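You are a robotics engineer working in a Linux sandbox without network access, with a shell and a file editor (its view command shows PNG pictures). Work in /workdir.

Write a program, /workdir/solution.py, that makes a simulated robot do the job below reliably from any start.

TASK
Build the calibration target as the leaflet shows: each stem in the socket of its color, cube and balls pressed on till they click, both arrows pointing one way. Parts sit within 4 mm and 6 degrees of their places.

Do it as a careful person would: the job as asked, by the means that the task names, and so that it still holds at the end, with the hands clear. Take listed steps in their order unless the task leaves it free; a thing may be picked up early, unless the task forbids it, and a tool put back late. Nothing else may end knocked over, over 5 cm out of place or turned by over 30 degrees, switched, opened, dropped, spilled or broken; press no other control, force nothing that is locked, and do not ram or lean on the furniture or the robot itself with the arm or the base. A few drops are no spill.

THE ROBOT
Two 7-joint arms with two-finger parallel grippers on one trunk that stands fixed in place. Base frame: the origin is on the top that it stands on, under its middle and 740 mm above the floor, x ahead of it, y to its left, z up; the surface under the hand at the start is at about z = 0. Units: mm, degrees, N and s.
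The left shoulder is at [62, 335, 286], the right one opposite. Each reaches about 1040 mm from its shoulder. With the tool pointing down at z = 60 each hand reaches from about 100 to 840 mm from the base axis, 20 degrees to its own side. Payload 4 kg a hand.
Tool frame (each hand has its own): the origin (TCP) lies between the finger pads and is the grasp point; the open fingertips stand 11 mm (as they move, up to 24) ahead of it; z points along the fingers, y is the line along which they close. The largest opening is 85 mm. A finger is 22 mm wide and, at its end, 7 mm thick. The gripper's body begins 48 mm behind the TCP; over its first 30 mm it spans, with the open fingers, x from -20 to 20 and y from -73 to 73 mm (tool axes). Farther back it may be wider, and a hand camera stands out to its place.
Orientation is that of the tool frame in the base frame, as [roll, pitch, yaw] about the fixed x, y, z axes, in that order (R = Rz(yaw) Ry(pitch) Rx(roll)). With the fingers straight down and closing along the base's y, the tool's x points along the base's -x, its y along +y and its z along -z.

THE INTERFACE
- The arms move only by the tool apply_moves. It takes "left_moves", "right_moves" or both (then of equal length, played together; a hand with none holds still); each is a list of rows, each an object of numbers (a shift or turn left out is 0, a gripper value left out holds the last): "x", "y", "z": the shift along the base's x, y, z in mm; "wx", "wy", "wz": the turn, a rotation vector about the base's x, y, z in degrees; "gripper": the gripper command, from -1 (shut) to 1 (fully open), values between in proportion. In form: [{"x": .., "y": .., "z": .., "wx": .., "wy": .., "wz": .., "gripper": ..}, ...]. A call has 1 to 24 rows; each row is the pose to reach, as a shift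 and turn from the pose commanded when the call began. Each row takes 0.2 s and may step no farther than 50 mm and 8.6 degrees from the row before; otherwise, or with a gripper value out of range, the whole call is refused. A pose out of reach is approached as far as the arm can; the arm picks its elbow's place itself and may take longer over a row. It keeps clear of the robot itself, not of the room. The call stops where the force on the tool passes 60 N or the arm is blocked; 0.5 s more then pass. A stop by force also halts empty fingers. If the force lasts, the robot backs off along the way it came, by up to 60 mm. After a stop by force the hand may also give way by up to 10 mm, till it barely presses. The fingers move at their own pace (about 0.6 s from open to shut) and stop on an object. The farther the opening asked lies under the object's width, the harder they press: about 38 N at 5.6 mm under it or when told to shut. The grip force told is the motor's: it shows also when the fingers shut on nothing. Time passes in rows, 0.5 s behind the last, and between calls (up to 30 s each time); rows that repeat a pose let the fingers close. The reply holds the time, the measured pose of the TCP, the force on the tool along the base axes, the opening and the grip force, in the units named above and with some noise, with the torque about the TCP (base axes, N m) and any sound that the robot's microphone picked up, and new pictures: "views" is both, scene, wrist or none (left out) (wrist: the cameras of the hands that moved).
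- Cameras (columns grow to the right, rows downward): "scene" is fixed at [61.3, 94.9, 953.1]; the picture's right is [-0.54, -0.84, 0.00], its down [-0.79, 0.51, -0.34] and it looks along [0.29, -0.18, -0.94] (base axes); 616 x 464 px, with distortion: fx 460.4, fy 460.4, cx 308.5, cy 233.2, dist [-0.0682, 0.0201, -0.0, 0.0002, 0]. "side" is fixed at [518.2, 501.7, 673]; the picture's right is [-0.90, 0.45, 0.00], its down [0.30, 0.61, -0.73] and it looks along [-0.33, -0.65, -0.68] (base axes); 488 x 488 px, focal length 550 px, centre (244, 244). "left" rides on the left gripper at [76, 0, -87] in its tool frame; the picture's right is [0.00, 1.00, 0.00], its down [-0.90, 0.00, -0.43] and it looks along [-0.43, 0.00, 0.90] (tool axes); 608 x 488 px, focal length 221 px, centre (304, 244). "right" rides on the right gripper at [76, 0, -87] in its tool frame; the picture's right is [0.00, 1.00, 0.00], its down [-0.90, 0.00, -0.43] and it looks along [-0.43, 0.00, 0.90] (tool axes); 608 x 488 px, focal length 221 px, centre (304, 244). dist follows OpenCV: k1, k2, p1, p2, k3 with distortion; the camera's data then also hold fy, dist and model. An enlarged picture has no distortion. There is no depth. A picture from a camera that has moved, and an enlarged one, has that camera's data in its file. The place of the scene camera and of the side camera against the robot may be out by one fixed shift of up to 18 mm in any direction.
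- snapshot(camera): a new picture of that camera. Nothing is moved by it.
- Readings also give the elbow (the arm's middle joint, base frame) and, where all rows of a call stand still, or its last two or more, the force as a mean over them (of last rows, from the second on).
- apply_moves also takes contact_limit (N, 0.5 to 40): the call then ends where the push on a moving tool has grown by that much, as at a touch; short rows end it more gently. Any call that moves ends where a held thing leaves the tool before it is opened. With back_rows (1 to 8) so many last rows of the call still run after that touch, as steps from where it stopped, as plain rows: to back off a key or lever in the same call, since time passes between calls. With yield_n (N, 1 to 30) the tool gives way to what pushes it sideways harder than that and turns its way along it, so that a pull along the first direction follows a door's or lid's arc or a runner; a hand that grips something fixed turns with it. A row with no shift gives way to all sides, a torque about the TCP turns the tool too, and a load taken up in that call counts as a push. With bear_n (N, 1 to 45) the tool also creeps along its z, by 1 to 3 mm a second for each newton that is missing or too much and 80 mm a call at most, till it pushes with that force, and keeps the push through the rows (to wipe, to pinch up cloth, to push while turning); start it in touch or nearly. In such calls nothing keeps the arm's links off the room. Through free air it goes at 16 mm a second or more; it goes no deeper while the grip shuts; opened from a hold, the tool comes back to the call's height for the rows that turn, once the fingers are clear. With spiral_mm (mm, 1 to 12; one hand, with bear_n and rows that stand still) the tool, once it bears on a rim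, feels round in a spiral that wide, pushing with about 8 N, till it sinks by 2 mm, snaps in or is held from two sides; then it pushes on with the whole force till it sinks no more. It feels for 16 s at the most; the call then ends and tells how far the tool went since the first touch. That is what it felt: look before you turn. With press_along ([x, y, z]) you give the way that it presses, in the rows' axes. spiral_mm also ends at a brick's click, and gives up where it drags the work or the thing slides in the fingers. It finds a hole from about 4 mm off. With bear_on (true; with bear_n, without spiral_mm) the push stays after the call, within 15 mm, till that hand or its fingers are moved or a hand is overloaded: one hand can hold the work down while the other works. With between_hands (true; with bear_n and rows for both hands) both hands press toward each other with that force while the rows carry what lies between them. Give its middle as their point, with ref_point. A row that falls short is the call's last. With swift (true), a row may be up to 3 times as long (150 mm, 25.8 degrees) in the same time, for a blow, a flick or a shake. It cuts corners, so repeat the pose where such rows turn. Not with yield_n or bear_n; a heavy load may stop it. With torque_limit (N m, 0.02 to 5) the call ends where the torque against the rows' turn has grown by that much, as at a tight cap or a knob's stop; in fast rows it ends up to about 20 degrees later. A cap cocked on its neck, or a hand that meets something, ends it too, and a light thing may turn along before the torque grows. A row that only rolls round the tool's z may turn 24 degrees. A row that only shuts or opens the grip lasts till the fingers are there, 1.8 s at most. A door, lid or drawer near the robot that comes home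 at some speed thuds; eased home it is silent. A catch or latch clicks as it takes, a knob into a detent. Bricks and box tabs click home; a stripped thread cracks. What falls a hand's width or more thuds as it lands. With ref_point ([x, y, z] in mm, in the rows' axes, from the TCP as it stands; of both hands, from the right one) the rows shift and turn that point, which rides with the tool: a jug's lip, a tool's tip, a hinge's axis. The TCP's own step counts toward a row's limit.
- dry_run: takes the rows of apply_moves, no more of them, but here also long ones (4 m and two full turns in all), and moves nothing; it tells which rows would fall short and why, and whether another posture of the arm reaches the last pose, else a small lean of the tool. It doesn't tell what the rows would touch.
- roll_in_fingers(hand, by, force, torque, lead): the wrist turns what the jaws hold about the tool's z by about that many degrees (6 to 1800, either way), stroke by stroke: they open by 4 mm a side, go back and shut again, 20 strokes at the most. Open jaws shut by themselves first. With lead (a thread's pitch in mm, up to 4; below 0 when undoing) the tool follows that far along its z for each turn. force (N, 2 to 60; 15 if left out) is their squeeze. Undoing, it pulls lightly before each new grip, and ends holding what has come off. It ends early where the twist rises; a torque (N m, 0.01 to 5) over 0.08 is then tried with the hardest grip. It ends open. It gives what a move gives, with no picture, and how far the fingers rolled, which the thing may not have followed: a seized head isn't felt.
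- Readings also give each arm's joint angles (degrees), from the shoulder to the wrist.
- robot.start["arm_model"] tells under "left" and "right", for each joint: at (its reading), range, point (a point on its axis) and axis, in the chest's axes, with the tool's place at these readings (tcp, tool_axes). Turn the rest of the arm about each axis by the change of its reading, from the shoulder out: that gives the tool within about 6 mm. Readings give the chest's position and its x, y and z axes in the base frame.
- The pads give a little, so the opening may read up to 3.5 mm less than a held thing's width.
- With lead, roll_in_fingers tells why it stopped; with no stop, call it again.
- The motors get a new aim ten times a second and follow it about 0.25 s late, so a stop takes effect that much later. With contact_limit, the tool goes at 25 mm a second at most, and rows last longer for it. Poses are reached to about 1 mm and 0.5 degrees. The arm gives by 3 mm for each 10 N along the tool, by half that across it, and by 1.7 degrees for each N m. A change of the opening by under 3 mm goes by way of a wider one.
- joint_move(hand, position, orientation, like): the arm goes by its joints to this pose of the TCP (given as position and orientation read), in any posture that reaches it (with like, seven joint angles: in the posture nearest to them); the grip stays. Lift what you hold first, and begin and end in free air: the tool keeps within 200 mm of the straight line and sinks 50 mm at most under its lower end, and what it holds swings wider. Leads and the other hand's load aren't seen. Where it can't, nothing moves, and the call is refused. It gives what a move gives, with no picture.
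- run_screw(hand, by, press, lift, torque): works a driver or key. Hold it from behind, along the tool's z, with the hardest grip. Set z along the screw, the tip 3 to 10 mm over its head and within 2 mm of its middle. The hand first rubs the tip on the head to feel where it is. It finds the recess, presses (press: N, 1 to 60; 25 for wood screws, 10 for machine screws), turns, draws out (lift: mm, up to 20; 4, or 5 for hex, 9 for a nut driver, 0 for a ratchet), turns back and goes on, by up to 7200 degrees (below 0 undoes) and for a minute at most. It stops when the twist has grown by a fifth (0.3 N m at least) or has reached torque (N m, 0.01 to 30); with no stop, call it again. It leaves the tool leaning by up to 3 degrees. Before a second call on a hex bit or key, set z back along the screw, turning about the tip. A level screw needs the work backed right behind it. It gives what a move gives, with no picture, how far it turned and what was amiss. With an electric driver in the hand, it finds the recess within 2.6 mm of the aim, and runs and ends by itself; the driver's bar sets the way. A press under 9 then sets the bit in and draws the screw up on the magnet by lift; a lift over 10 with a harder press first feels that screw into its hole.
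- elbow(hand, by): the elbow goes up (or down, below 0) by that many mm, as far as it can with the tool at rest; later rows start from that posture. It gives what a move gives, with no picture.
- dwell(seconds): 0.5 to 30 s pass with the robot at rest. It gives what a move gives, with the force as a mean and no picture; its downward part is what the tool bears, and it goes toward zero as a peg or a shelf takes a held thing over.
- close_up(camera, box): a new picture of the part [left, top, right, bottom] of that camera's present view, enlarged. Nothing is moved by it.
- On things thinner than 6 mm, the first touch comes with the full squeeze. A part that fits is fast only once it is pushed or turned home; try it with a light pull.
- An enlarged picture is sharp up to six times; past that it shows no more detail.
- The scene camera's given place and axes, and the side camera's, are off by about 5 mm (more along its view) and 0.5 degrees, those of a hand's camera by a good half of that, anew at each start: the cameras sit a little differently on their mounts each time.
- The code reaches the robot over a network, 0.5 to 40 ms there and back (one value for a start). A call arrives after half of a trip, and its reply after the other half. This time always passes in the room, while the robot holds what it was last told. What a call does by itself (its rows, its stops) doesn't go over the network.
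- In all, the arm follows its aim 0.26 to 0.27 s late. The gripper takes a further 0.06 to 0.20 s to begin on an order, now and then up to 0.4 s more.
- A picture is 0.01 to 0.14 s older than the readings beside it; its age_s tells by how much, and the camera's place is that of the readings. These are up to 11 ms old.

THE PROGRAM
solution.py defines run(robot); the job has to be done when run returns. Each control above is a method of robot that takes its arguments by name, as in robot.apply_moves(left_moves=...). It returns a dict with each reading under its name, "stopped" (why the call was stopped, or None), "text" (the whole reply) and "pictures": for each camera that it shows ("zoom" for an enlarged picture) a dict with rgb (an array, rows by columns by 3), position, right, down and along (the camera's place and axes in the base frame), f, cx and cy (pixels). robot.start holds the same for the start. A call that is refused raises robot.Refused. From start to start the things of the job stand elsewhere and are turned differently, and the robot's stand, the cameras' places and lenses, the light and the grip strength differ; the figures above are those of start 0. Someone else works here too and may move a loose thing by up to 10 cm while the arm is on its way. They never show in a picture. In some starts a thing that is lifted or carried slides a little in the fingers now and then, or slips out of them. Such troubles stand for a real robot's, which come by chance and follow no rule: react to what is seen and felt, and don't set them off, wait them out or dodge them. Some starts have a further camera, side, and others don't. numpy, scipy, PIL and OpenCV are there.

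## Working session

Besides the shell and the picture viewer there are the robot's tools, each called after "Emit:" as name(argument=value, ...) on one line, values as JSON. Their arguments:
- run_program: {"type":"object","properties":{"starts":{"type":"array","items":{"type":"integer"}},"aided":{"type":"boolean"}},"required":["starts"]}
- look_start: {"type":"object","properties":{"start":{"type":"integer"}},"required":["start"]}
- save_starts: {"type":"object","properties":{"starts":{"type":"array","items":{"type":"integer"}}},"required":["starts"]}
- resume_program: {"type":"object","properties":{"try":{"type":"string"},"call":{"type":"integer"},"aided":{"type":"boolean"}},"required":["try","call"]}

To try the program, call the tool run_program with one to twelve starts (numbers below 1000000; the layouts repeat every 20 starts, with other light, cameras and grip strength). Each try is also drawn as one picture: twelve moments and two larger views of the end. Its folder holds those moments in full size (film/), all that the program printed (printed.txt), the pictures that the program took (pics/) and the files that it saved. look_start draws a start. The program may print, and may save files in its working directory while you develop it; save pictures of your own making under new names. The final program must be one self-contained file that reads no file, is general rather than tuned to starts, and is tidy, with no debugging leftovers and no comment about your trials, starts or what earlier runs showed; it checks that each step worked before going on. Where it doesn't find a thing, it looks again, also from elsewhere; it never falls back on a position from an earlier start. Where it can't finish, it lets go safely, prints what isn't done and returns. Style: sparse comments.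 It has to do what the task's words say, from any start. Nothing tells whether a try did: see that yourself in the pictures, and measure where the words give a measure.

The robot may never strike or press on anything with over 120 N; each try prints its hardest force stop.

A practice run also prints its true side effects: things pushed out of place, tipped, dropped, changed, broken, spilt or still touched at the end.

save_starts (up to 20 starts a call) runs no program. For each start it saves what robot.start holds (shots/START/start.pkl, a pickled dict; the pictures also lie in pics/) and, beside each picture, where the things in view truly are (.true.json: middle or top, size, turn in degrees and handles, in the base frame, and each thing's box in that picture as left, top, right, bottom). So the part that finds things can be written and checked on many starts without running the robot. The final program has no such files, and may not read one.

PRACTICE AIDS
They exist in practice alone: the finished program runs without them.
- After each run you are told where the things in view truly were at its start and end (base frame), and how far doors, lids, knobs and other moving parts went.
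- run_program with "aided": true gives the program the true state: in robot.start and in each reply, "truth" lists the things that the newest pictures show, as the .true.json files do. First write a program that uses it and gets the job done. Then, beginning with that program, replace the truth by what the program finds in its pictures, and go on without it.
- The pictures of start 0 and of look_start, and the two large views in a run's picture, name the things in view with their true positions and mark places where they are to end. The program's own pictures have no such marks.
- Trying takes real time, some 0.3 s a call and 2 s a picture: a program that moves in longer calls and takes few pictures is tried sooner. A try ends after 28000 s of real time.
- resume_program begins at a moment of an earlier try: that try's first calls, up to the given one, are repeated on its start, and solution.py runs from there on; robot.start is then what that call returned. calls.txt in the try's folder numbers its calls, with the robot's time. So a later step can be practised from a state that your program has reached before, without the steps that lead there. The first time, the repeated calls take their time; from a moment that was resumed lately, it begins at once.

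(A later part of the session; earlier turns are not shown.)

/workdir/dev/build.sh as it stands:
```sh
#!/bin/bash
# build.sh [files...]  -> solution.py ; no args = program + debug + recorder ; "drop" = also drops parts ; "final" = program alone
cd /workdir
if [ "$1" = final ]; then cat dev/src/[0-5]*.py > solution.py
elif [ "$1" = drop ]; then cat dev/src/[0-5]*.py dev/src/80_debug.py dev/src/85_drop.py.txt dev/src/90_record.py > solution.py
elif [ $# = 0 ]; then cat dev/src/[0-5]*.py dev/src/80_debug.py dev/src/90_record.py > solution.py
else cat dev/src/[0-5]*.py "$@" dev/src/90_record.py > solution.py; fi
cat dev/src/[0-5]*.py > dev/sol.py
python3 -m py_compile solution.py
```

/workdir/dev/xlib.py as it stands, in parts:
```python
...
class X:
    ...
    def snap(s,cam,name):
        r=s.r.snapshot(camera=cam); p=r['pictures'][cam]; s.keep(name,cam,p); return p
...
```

Emit:
run_program(starts=[20,25,27,30,32,34,35,38], aided=true)

```text
start 20: the program ran to its end; ended at 967 s after 847 calls; force stops 0; side effects: none; picture: runs/019_start20/film.png
truly, at the start (base frame, mm): target base middle [332.0, -90.0, 23.0], turned 34.0 degrees; green stem middle [338.0, 229.0, 58.0], turned -69.0 degrees; red stem middle [356.0, 183.0, 38.0], turned -69.0 degrees; blue stem middle [374.0, 136.0, 68.0], turned -69.0 degrees; yellow stem middle [392.0, 90.0, 48.0], turned -69.0 degrees; marker ball middle [201.0, -347.0, 16.0], turned -8.0 degrees; marker ball middle [369.0, -338.0, 16.0], turned -156.0 degrees; marker ball middle [390.0, -247.0, 16.0], turned -121.0 degrees; marker ball middle [112.0, -90.0, 16.0], turned -86.0 degrees; code cube middle [351.0, -485.0, 20.0], turned -131.0 degrees; stem holder middle [365.0, 159.0, 11.0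], turned -69.0 degrees; pen pot middle [555.0, 300.0, 49.0], turned -90.0 degrees; leaflet middle [572.0, -111.0, 133.0], turned -89.0 degrees
truly, at the end (base frame, mm): target base middle [332.0, -90.0, 23.0], turned 34.0 degrees; green stem middle [341.0, -21.0, 68.0], turned -61.0 degrees; red stem middle [308.0, -154.0, 48.0], turned -66.0 degrees; blue stem middle [264.0, -78.0, 78.0], turned -80.0 degrees; yellow stem middle [401.0, -85.0, 58.0], turned -79.0 degrees; marker ball middle [341.0, -21.0, 128.0], turned -35.0 degrees; marker ball middle [401.0, -85.0, 108.0], turned -84.0 degrees; marker ball middle [253.0, -390.0, 11.0], turned -74.0 degrees; marker ball middle [308.0, -154.0, 88.0], turned -84.0 degrees; code cube middle [332.0, -90.0, 54.0], turned 34.0 degrees; pen pot middle [555.0, 300.0, 49.0], turned -90.0 degrees; notebook middle [555.0, -520.0, 7.0], turned -96.0 degrees; leaflet middle [572.0, -111.0, 133.0], turned -89.0 degrees; stem holder middle [365.0, 159.0, 11.0], turned -69.0 degrees
Not done: ball on the blue stem

start 25: the program ran to its end; ended at 705 s after 573 calls; force stops 0; side effects: none; picture: runs/019_start25/film.png
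truly, at the start (base frame, mm): target base middle [330.0, -57.0, 23.0], turned 72.0 degrees; green stem middle [212.0, 267.0, 58.0], turned -51.0 degrees; red stem middle [243.0, 228.0, 38.0], turned -51.0 degrees; blue stem middle [274.0, 189.0, 68.0], turned -51.0 degrees; yellow stem middle [305.0, 150.0, 48.0], turned -51.0 degrees; marker ball middle [313.0, -247.0, 16.0], turned -135.0 degrees; marker ball middle [440.0, -292.0, 16.0], turned -52.0 degrees; marker ball middle [362.0, -242.0, 16.0], turned -7.0 degrees; marker ball middle [398.0, -425.0, 16.0], turned 79.0 degrees; code cube middle [306.0, -445.0, 20.0], turned 74.0 degrees; notebook middle [605.0, -470.0, 7.0], turned -96.0 degrees; stem holder middle [258.0, 209.0, 11.0], turned -51.0 degrees; leaflet middle [616.0, -81.0, 133.0], turned -93.0 degrees
truly, at the end (base frame, mm): target base middle [330.0, -57.0, 23.0], turned 72.0 degrees; green stem middle [295.0, 3.0, 68.0], turned -54.0 degrees; red stem middle [321.0, -166.0, 12.0], turned 39.0 degrees; blue stem middle [269.0, -90.0, 78.0], turned -54.0 degrees; yellow stem middle [381.0, -11.0, 58.0], turned 165.0 degrees; marker ball middle [313.0, -247.0, 16.0], turned -135.0 degrees; marker ball middle [295.0, 3.0, 128.0], turned -55.0 degrees; marker ball middle [381.0, -11.0, 108.0], turned -9.0 degrees; marker ball middle [269.0, -90.0, 148.0], turned 79.0 degrees; code cube middle [330.0, -57.0, 54.0], turned 72.0 degrees; pen pot middle [605.0, 350.0, 49.0], turned -90.0 degrees; notebook middle [605.0, -470.0, 7.0], turned -96.0 degrees; stem holder middle [258.0, 208.0, 11.0], turned -51.0 degrees
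Not done: red stem, ball on the red stem

start 27: the program ran to its end; ended at 681 s after 553 calls; force stops 0; side effects: none; picture: runs/019_start27/film.png
truly, at the start (base frame, mm): target base middle [358.0, 10.0, 23.0], turned -167.0 degrees; green stem middle [263.0, 334.0, 58.0], turned -100.0 degrees; red stem middle [255.0, 285.0, 38.0], turned -100.0 degrees; blue stem middle [247.0, 236.0, 68.0], turned -100.0 degrees; yellow stem middle [238.0, 186.0, 48.0], turned -100.0 degrees; marker ball middle [266.0, -133.0, 16.0], turned -12.0 degrees; marker ball middle [216.0, -248.0, 16.0], turned 106.0 degrees; marker ball middle [385.0, -135.0, 16.0], turned 123.0 degrees; marker ball middle [326.0, -251.0, 16.0], turned -100.0 degrees; code cube middle [448.0, -229.0, 20.0], turned -58.0 degrees; leaflet middle [612.0, -13.0, 133.0], turned -88.0 degrees; stem holder middle [251.0, 260.0, 11.0], turned -100.0 degrees; notebook middle [605.0, -420.0, 7.0], turned -96.0 degrees; pen pot middle [605.0, 400.0, 49.0], turned -90.0 degrees
truly, at the end (base frame, mm): target base middle [358.0, 10.0, 23.0], turned -167.0 degrees; green stem middle [325.0, -51.0, 68.0], turned -101.0 degrees; red stem middle [403.0, 62.0, 48.0], turned -116.0 degrees; blue stem middle [418.0, -25.0, 78.0], turned -170.0 degrees; yellow stem middle [292.0, 29.0, 58.0], turned -61.0 degrees; marker ball middle [325.0, -51.0, 128.0], turned -15.0 degrees; marker ball middle [418.0, -25.0, 148.0], turned 105.0 degrees; marker ball middle [292.0, 29.0, 108.0], turned 122.0 degrees; marker ball middle [403.0, 62.0, 88.0], turned -91.0 degrees; code cube middle [358.0, 10.0, 54.0], turned -167.0 degrees; pen pot middle [605.0, 400.0, 49.0], turned -90.0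 degrees; notebook middle [605.0, -420.0, 7.0], turned -96.0 degrees; stem holder middle [251.0, 260.0, 11.0], turned -100.0 degrees
The target is built.

start 30: the program ran to its end; ended at 881 s after 712 calls; force stops 0; side effects: none; picture: runs/019_start30/film.png
truly, at the start (base frame, mm): target base middle [209.0, -95.0, 23.0], turned 69.0 degrees; green stem middle [400.0, 239.0, 58.0], turned -68.0 degrees; red stem middle [419.0, 193.0, 38.0], turned -68.0 degrees; blue stem middle [437.0, 146.0, 68.0], turned -68.0 degrees; yellow stem middle [456.0, 100.0, 48.0], turned -68.0 degrees; marker ball middle [366.0, -91.0, 16.0], turned -76.0 degrees; marker ball middle [295.0, -293.0, 16.0], turned -180.0 degrees; marker ball middle [410.0, -205.0, 16.0], turned 155.0 degrees; marker ball middle [462.0, -445.0, 16.0], turned -3.0 degrees; code cube middle [361.0, -335.0, 20.0], turned -54.0 degrees; stem holder middle [428.0, 169.0, 11.0], turned -68.0 degrees; leaflet middle [622.0, -97.0, 133.0], turned -91.0 degrees; pen pot middle [605.0, 300.0, 49.0], turned -90.0 degrees; notebook middle [605.0, -520.0, 7.0], turned -96.0 degrees
truly, at the end (base frame, mm): target base middle [209.0, -95.0, 23.0], turned 69.0 degrees; green stem middle [97.0, -4.0, 6.0], turned 85.0 degrees; red stem middle [226.0, -161.0, 48.0], turned -74.0 degrees; blue stem middle [146.0, -125.0, 78.0], turned 97.0 degrees; yellow stem middle [262.0, -51.0, 58.0], turned -55.0 degrees; marker ball middle [262.0, -51.0, 108.0], turned 28.0 degrees; marker ball middle [226.0, -161.0, 88.0], turned 175.0 degrees; marker ball middle [410.0, -205.0, 16.0], turned 155.0 degrees; marker ball middle [146.0, -125.0, 148.0], turned -8.0 degrees; code cube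 middle [209.0, -95.0, 54.0], turned 69.0 degrees; pen pot middle [605.0, 300.0, 49.0], turned -90.0 degrees; stem holder middle [428.0, 170.0, 11.0], turned -68.0 degrees; notebook middle [605.0, -520.0, 7.0], turned -96.0 degrees
Not done: green stem, ball on the green stem

start 32: the program ran to its end; ended at 1047 s after 937 calls; force stops 0; side effects: none; picture: runs/019_start32/film.png
truly, at the start (base frame, mm): target base middle [341.0, -48.0, 23.0], turned -89.0 degrees; green stem middle [321.0, 295.0, 58.0], turned -77.0 degrees; red stem middle [332.0, 247.0, 38.0], turned -77.0 degrees; blue stem middle [343.0, 198.0, 68.0], turned -77.0 degrees; yellow stem middle [355.0, 149.0, 48.0], turned -77.0 degrees; marker ball middle [265.0, -297.0, 16.0], turned -176.0 degrees; marker ball middle [323.0, -376.0, 16.0], turned -49.0 degrees; marker ball middle [456.0, -254.0, 16.0], turned -91.0 degrees; marker ball middle [184.0, -267.0, 16.0], turned -151.0 degrees; code cube middle [421.0, -182.0, 20.0], turned -77.0 degrees; leaflet middle [619.0, -50.0, 133.0], turned -90.0 degrees; stem holder middle [338.0, 222.0, 11.0], turned -77.0 degrees; notebook middle [605.0, -470.0, 7.0], turned -96.0 degrees; pen pot middle [605.0, 350.0, 49.0], turned -90.0 degrees
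truly, at the end (base frame, mm): target base middle [341.0, -48.0, 23.0], turned -89.0 degrees; green stem middle [394.0, -92.0, 68.0], turned -71.0 degrees; red stem middle [300.0, 8.0, 48.0], turned -76.0 degrees; blue stem middle [388.0, 4.0, 78.0], turned -76.0 degrees; yellow stem middle [309.0, -108.0, 58.0], turned -108.0 degrees; marker ball middle [300.0, 8.0, 88.0], turned -178.0 degrees; marker ball middle [309.0, -108.0, 108.0], turned -47.0 degrees; marker ball middle [119.0, -338.0, 11.0], turned -165.0 degrees; marker ball middle [394.0, -92.0, 128.0], turned -151.0 degrees; code cube middle [341.0, -48.0, 54.0], turned -89.0 degrees; pen pot middle [605.0, 350.0, 49.0], turned -90.0 degrees; stem holder middle [338.0, 223.0, 11.0], turned -77.0 degrees; notebook middle [605.0, -470.0, 7.0], turned -96.0 degrees
Not done: ball on the blue stem

start 34: the program ran to its end; ended at 832 s after 678 calls; force stops 0; side effects: none; picture: runs/019_start34/film.png
truly, at the start (base frame, mm): target base middle [370.0, -146.0, 23.0], turned -90.0 degrees; green stem middle [301.0, 241.0, 58.0], turned -101.0 degrees; red stem middle [291.0, 192.0, 38.0], turned -101.0 degrees; blue stem middle [282.0, 143.0, 68.0], turned -101.0 degrees; yellow stem middle [272.0, 94.0, 48.0], turned -101.0 degrees; marker ball middle [190.0, -154.0, 16.0], turned -113.0 degrees; marker ball middle [400.0, -341.0, 16.0], turned 26.0 degrees; marker ball middle [389.0, 63.0, 16.0], turned 104.0 degrees; marker ball middle [231.0, -279.0, 16.0], turned -109.0 degrees; code cube middle [377.0, -282.0, 20.0], turned -71.0 degrees; leaflet middle [580.0, -47.0, 133.0], turned -89.0 degrees; notebook middle [605.0, -520.0, 7.0], turned -96.0 degrees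; pen pot middle [605.0, 300.0, 49.0], turned -90.0 degrees; parts bin middle [605.0, -820.0, 63.0], turned -88.0 degrees; stem holder middle [287.0, 167.0, 11.0], turned -101.0 degrees
truly, at the end (base frame, mm): target base middle [370.0, -146.0, 23.0], turned -90.0 degrees; green stem middle [422.0, -192.0, 68.0], turned -101.0 degrees; red stem middle [331.0, -90.0, 48.0], turned -80.0 degrees; blue stem middle [418.0, -96.0, 78.0], turned -26.0 degrees; yellow stem middle [336.0, -206.0, 58.0], turned -101.0 degrees; marker ball middle [331.0, -90.0, 88.0], turned -115.0 degrees; marker ball middle [422.0, -192.0, 128.0], turned 26.0 degrees; marker ball middle [-82.0, -354.0, 11.0], turned 102.0 degrees; marker ball middle [336.0, -206.0, 108.0], turned -110.0 degrees; code cube middle [370.0, -146.0, 54.0], turned -90.0 degrees; pen pot middle [605.0, 300.0, 49.0], turned -90.0 degrees; notebook middle [605.0, -520.0, 7.0], turned -96.0 degrees; stem holder middle [286.0, 167.0, 11.0], turned -101.0 degrees
Not done: ball on the blue stem

start 35: the program ran to its end; ended at 1481 s after 1197 calls; force stops 0; side effects: none; picture: runs/019_start35/film.png
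truly, at the start (base frame, mm): target base middle [329.0, 75.0, 23.0], turned 87.0 degrees; green stem middle [377.0, 435.0, 58.0], turned -130.0 degrees; red stem middle [345.0, 397.0, 38.0], turned -130.0 degrees; blue stem middle [313.0, 358.0, 68.0], turned -130.0 degrees; yellow stem middle [281.0, 320.0, 48.0], turned -130.0 degrees; marker ball middle [403.0, -112.0, 16.0], turned -24.0 degrees; marker ball middle [276.0, -161.0, 16.0], turned -43.0 degrees; marker ball middle [185.0, 173.0, 16.0], turned 53.0 degrees; marker ball middle [269.0, -70.0, 16.0], turned -22.0 degrees; code cube middle [143.0, 38.0, 20.0], turned 115.0 degrees; leaflet middle [556.0, 44.0, 133.0], turned -87.0 degrees; pen pot middle [555.0, 500.0, 49.0], turned -90.0 degrees; stem holder middle [329.0, 378.0, 11.0], turned -130.0 degrees
truly, at the end (base frame, mm): target base middle [329.0, 75.0, 23.0], turned 87.0 degrees; green stem middle [279.0, 124.0, 68.0], turned -138.0 degrees; red stem middle [366.0, 18.0, 48.0], turned -133.0 degrees; blue stem middle [279.0, 28.0, 78.0], turned -178.0 degrees; yellow stem middle [366.0, 133.0, 58.0], turned -132.0 degrees; marker ball middle [452.0, -123.0, 11.0], turned -153.0 degrees; marker ball middle [366.0, 133.0, 108.0], turned -45.0 degrees; marker ball middle [368.0, -36.0, 11.0], turned 12.0 degrees; marker ball middle [366.0, 18.0, 88.0], turned -44.0 degrees; code cube middle [334.0, -34.0, 20.0], turned 95.0 degrees; stem holder middle [329.0, 378.0, 11.0], turned -130.0 degrees; pen pot middle [555.0, 500.0, 49.0], turned -90.0 degrees; notebook middle [555.0, -320.0, 7.0], turned -96.0 degrees; parts bin middle [555.0, -620.0, 63.0], turned -88.0 degrees
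Not done: cube, ball on the green stem, ball on the blue stem

start 38: the program ran to its end; ended at 749 s after 622 calls; force stops 0; side effects: none; picture: runs/019_start38/film.png
truly, at the start (base frame, mm): target base middle [261.0, -98.0, 23.0], turned 142.0 degrees; green stem middle [297.0, 305.0, 58.0], turned -97.0 degrees; red stem middle [292.0, 255.0, 38.0], turned -97.0 degrees; blue stem middle [286.0, 205.0, 68.0], turned -97.0 degrees; yellow stem middle [280.0, 156.0, 48.0], turned -97.0 degrees; marker ball middle [364.0, 128.0, 16.0], turned 120.0 degrees; marker ball middle [417.0, -287.0, 16.0], turned -114.0 degrees; marker ball middle [489.0, -209.0, 16.0], turned 150.0 degrees; marker ball middle [337.0, -267.0, 16.0], turned 60.0 degrees; code cube middle [289.0, -413.0, 20.0], turned -153.0 degrees; leaflet middle [649.0, -155.0, 133.0], turned -89.0 degrees; pen pot middle [655.0, 350.0, 49.0], turned -90.0 degrees; notebook middle [655.0, -470.0, 7.0], turned -96.0 degrees; stem holder middle [289.0, 230.0, 11.0], turned -97.0 degrees
truly, at the end (base frame, mm): target base middle [261.0, -98.0, 23.0], turned 142.0 degrees; green stem middle [192.0, -110.0, 68.0], turned -106.0 degrees; red stem middle [329.0, -101.0, 48.0], turned -90.0 degrees; blue stem middle [270.0, -167.0, 78.0], turned -113.0 degrees; yellow stem middle [234.0, -34.0, 58.0], turned -90.0 degrees; marker ball middle [234.0, -34.0, 108.0], turned 128.0 degrees; marker ball middle [211.0, -89.0, 25.0], turned -121.0 degrees; marker ball middle [192.0, -110.0, 128.0], turned 157.0 degrees; marker ball middle [329.0, -101.0, 88.0], turned 67.0 degrees; code cube middle [261.0, -98.0, 54.0], turned 142.0 degrees; pen pot middle [655.0, 350.0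, 49.0], turned -90.0 degrees; stem holder middle [289.0, 231.0, 11.0], turned -97.0 degrees; leaflet middle [649.0, -155.0, 133.0], turned -89.0 degrees
Not done: ball on the blue stem
```

```bash
cd /workdir; cat > dev/dl.sh <<'E'
#!/bin/bash
# dl.sh DIR [t0 t1] : short drop log
awk -F'[][]' -v a=${2:-0} -v b=${3:-99999} '$2>=a && $2<=b' /workdir/runs/$1/log.txt | grep -vE '\] (swing|survey|base|calib|inspect|fetched|held|align|seated True|press True)|(snap., |\[).TOUCH.\]$|on purpose|slipped out|heard: thud|ball on the (.*): in place' | sed -E 's/ball on the (\w+) stem/ball-\1/; s/\.[0-9]([] ,)])/\1/g; s/array//g; s/  +/ /g; s/ height [0-9]+ [0-9]//' | cut -c1-${W:-170}
E
chmod +x dev/dl.sh; dev/dl.sh 019_start25 | grep -v 'l0) goal' | head -50
```

```text
[94] cube: in place
[124] blue stem: in place
[154] green stem: in place
 [172] DROP yellow stem (333 89 123 y73 l0) 0.4
 [189] assign yellow stem strict [322 17] [337 60. ] [ 532 -100. ] fallen [325. 35.] TRUE ([327, 39, 17], 71)
[198] yellow stem: it is not seen standing where it was expected
 [215] examine (336 77 3 y-103 l71) axis -104 sup [0.83, 0.82, 0.82, 0.54, 0.55, 0.56] TRUE (([ 0, -0. , 0. ]), 71)
 [224] plan yellow stem left (325 35 40 y76 l12) goal (531 240 5 y177 l90)
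 [275] examine (533 239 5 y-178 l89) axis -179 sup [0.78, 0.53, 0.78, 0, 0.52, 0.51] TRUE (([-0. , 0, 0. ]), 90)
 [284] plan yellow stem right (468 238 26 y-179 l45) goal (380 -10 16 y87 l0)
[318] yellow stem: in place
 [347] DROP red stem (351 -122 171 y101 l0) 0.4
[365] red stem: it is not where it was expected
 [386] assign red stem strict [ 317 -160. ] [542 -45. ] [ 645. -175.] fallen [ 317 -175. ] [705. 107] [ 370. -127] [ 665. -162] TRUE ([321, -166, 12], 104)
[393] red stem: it is not seen standing where it was expected
[417] red stem: it is not where it was expected
 [436] assign red stem strict [ 322 -155. ] [540. 80.] fallen [ 320. -170.] [ 775. -172] [ 695. -365.] [ 357 -110. ] TRUE ([321, -166, 12], 104)
[441] red stem: it is not seen standing where it was expected
[460] red stem: it is not where it was expected
 [485] assign red stem strict [ 320. -155.] [540. 82] fallen [ 317 -170. ] TRUE ([321, -166, 12], 104)
[492] red stem: it is not seen standing where it was expected
[517] red stem: it is not where it was expected
 [536] assign red stem strict [ 325. -157] [ 620. -197] [652 -37] [ 632 -272] fallen [ 320. -172] [ 625. -197] [ 375. -127] [655. -30.] TRUE ([321, -166, 12], 104)
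[543] red stem: it is not seen standing where it was expected
 [555] right (639 -201 321 y9 l7) F [-39 -20 -8] w 85 ['right hand out of reach, approached as far as the arm can: row 1 (row 1: joint 6 at its end (1 is at the shoul']
[562] red stem: it is not where it was expected
 [577] assign red stem strict [ 322 -152] [537 -47] [542 82] fallen [ 317 -170. ] [ 357 -112] TRUE ([321, -166, 12], 104)
[586] red stem: it is not seen standing where it was expected
[606] red stem: it is not where it was expected
 [684] DROP ball-blue (398 -425 31 y45 l0) 22.9
[705] real seconds 536
```

```bash
cd /workdir; for s in 20 27 30; do echo "== $s"; W=150 dev/dl.sh 019_start$s | grep -vE 'l0\) goal.* l0\)$|in place|assign|not seen standing' | head -42; done
```

```text
== 20
 [136] DROP green stem (337 229 105 y105 l0) 11.6
 [231] DROP ball-red (389 -247 143 y75 l0) 0.1
 [288] plan ball-yellow right (256 -388 28 y-15 l12) goal (400 -86 92 y123 l0)
[293] ball-yellow: it is not where it was
 [331] DROP ball-yellow (368 -337 71 y-45 l0) 0.0
 [378] examine (377 -331 8 y-46 l79) axis -36 sup [0, 0.89, 0, 0.67, 0.61, 0] TRUE (([ 0, 0. , -0]), 80)
 [378] plan ball-yellow right (392 -340 26 y68 l12) goal (277 -287 8 y-45 l78)
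[391] ball-yellow: the right arm was stopped: stopped in row 7 (right hand): the force on the tool changed by as much as was asked; the commanded pose
 [415] examine (378 -331 8 y-34 l79) axis -36 sup [0.74, 0.75, 0.59, 0.63, 0.56, 0.63] TRUE (([ 0, 0, -0]), 80)
 [415] plan ball-yellow right (395 -342 26 y-5 l12) goal (277 -287 8 y-45 l78)
 [465] examine (273 -291 8 y-19 l79) axis -27 sup [0.77, 0.61, 0.69, 0.64, 0.57, 0.78] TRUE (([ 0, -0, -0]), 80)
 [465] plan ball-yellow right (293 -302 26 y-27 l33) goal (400 -86 92 y78 l0)
[485] ball-yellow: the base is not where it was
[520] ball-yellow: the base is not where it was
 [550] press False [ 0 0 7 0 -0 -0]
 [554] press False [-0 0 8 -0 0 0]
 [560] press False [ 0 -0 7 -0 -0 -0]
 [564] press False [1 1 7 0 0 0]
 [568] press False [ 0 0 7 0 0 -0]
 [575] press False [-0 1. 7 -0 -0 -0]
[592] ball-yellow: it does not go in
 [606] examine (274 -291 8 y-31 l79) axis -28 sup [0.78, 0.58, 0.62, 0.56, 0.59, 0.77] TRUE (([ 0, 0. , -0]), 80)
 [606] plan ball-yellow right (296 -303 25 y-27 l45) goal (399 -85 92 y78 l0)
 [636] press False [-0 0 7 0 0 -0. ]
 [650] plan ball-green left (203 -343 28 y45 l12) goal (341 -21 112 y-131 l0)
 [658] plan ball-green left (201 -345 28 y-105 l12) goal (341 -21 112 y108 l0)
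 [662] left (224 -343 85 y-21 l1) F [ 0 -0 -0] w 49 ['left hand out of reach, approached as far as the arm can: row 11 (row 11: the arm would meet the
[662] ball-green: the left arm falls short
 [664] plan ball-green left (202 -345 28 y-135 l12) goal (341 -21 112 y108 l0)
 [665] left (224 -343 85 y-21 l1) F [ 0 -0 -0] w 49 ['left hand out of reach, approached as far as the arm can: row 1 (row 1: the arm would meet the o
[665] ball-green: the left arm falls short
 [667] plan ball-green left (202 -345 28 y45 l12) goal (341 -21 112 y-71 l0)
 [670] plan ball-green left (201 -346 28 y45 l12) goal (341 -21 112 y-26 l0)
 [678] DROP ball-green (201 -346 32 y44 l12) 24.5
 [694] plan ball-blue left (185 -360 28 y-120 l12) goal (263 -77 132 y108 l0)
 [709] left (232 -355 108 y-55 l2) F [ 0 -0 0] w 37 ['left hand out of reach, approached as far as the arm can: row 11 (row 11: the arm would meet the
[709] ball-blue: it is not where it was expected
[754] ball-blue: it is not where it was expected
[808] ball-blue: it is not where it was expected
[853] ball-blue: it is not where it was expected
[902] ball-blue: it is not where it was expected
[955] ball-blue: it is not where it was expected
== 27
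 [78] DROP cube (448 -229 78 y122 l0) 0.0
 [167] DROP blue stem (405 -7 215 y27 l0) 0.0
 [208] examine (396 -33 24 y123 l99) axis -56 sup [0.84, 0.84, 0.52, 0.65, 0.58, 0.48] TRUE (([-0, 0, 0]), 99)
 [208] plan blue stem right (443 -104 30 y-56 l0) goal (241 -71 5 y152 l90)
 [273] examine (240 -74 6 y-50 l90) axis 135 sup [0.85, 0.84, 0.57, 0.79, 0.61, 0.57] TRUE (([-0, 0, -0]), 90)
 [280] plan blue stem right (166 -0 26 y135 l45) goal (417 -25 16 y73 l0)
 [314] plan green stem right (264 334 91 y75 l12) goal (325 -51 16 y-1 l0)
 [320] plan green stem right (263 333 91 y75 l12) goal (325 -51 16 y-1 l0)
 [362] DROP yellow stem (270 89 131 y73 l0) 0.0
[402] yellow stem: it is not where it was expected
[448] yellow stem: it is not where it was expected
 [489] examine (265 108 4 y-69 l68) axis -69 sup [0, 0, 0.54, 0.49, 0.41, 0.42] TRUE (([-0, -0, 0]), 66)
 [489] plan yellow stem right (286 53 49 y111 l22) goal (291 28 16 y-31 l0)
 [510] press False [ 0 -0 16 0. 0. 0. ]
 [544] press False [ 0 0. 15 0 -0 -0]
[681] real seconds 544
== 30
 [82] DROP cube (361 -334 52 y-54 l0) 40.1
 [113] DROP blue stem (436 146 184 y74 l0) 0.0
 [166] examine (434 160 36 y-165 l105) axis 15 sup [0.88, 0.86, 0.58, 0.77, 0, 0.57] TRUE (([-0, -0, 0]), 105)
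 [166] plan blue stem left (502 178 39 y15 l12) goal (290 138 5 y87 l90)
 [231] examine (290 139 5 y-88 l90) axis 90 sup [0.82, 0.79, 0.57, 0.79, 0, 0.56] TRUE (([-0, -0, 0]), 90)
 [237] plan blue stem left (290 243 26 y-90 l45) goal (145 -124 16 y159 l0)
 [290] DROP green stem (175 -33 149 y-5 l0) 0.0
[308] green stem: it is not where it was expected
 [330] plan green stem right (90 8 91 y45 l12) goal (175 -33 16 y-50 l0)
[356] green stem: it is not where it was expected
[415] green stem: it is not where it was expected
 [438] plan green stem right (84 2 91 y0 l22) goal (175 -33 16 y-20 l0)
[463] green stem: it is not where it was expected
 [481] plan green stem right (135 -5 91 y0 l12) goal (175 -33 16 y-5 l0)
[524] green stem: it is not where it was expected
[577] green stem: it is not where it was expected
 [634] DROP yellow stem (260 -52 225 y98 l0) 0.1
 [656] examine (261 -50 16 y-112 l0) axis -158 sup [0.79, 0.54, 0.79, 0, 0.56, 0.43] TRUE (([-0, -0, -0]), 0)
 [754] DROP ball-yellow (367 -92 54 y-60 l0) 0.2
 [756] left (368 -94 79 y-60 l0) F [-1. 0 2] w 0 ['stopped in row 3 (left hand): the held thing left the tool; the commanded pose is now the measured 
[799] ball-yellow: the base is not where it was
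 [836] plan ball-blue right (461 -450 28 y120 l12) goal (145 -124 132 y-50 l0)
[881] real seconds 710
```

```bash
cd /workdir; ls; ls dev dev/src; wc -l dev/src/*
```

```text
__pycache__
dev
pics
runs
shots
solution.py
start0
dev:
build.sh
dl.sh
e1.py
e2.py
e3.py
e4.py
e5.py
e6.py
e7.py
ed.py
geo1.py
geo2.py
geo3.py
geo4.py
kin.py
log.txt
m.png
mont.py
old_20_arm.py
replay.py
scenes0.png
scenes12.png
scenes18.png
scenes6.png
sol.py
src
src_011
src_017
src_018
sumry.sh
t1.py
t10.py
t11.py
t2.py
t3.py
t4.py
t5.py
t6.py
t7.py
t8.py
t9.py
tr.py
viz.py
xl2.py
xlib.py

dev/src:
00_head.py
10_vision.py
15_find.py
20_arm.py
30_parts.py
40_job.py
80_debug.py
85_drop.py.txt
90_record.py
  105 dev/src/00_head.py
  290 dev/src/10_vision.py
  178 dev/src/15_find.py
  194 dev/src/20_arm.py
  203 dev/src/30_parts.py
  608 dev/src/40_job.py
   61 dev/src/80_debug.py
   38 dev/src/85_drop.py.txt
   24 dev/src/90_record.py
 1701 total
```

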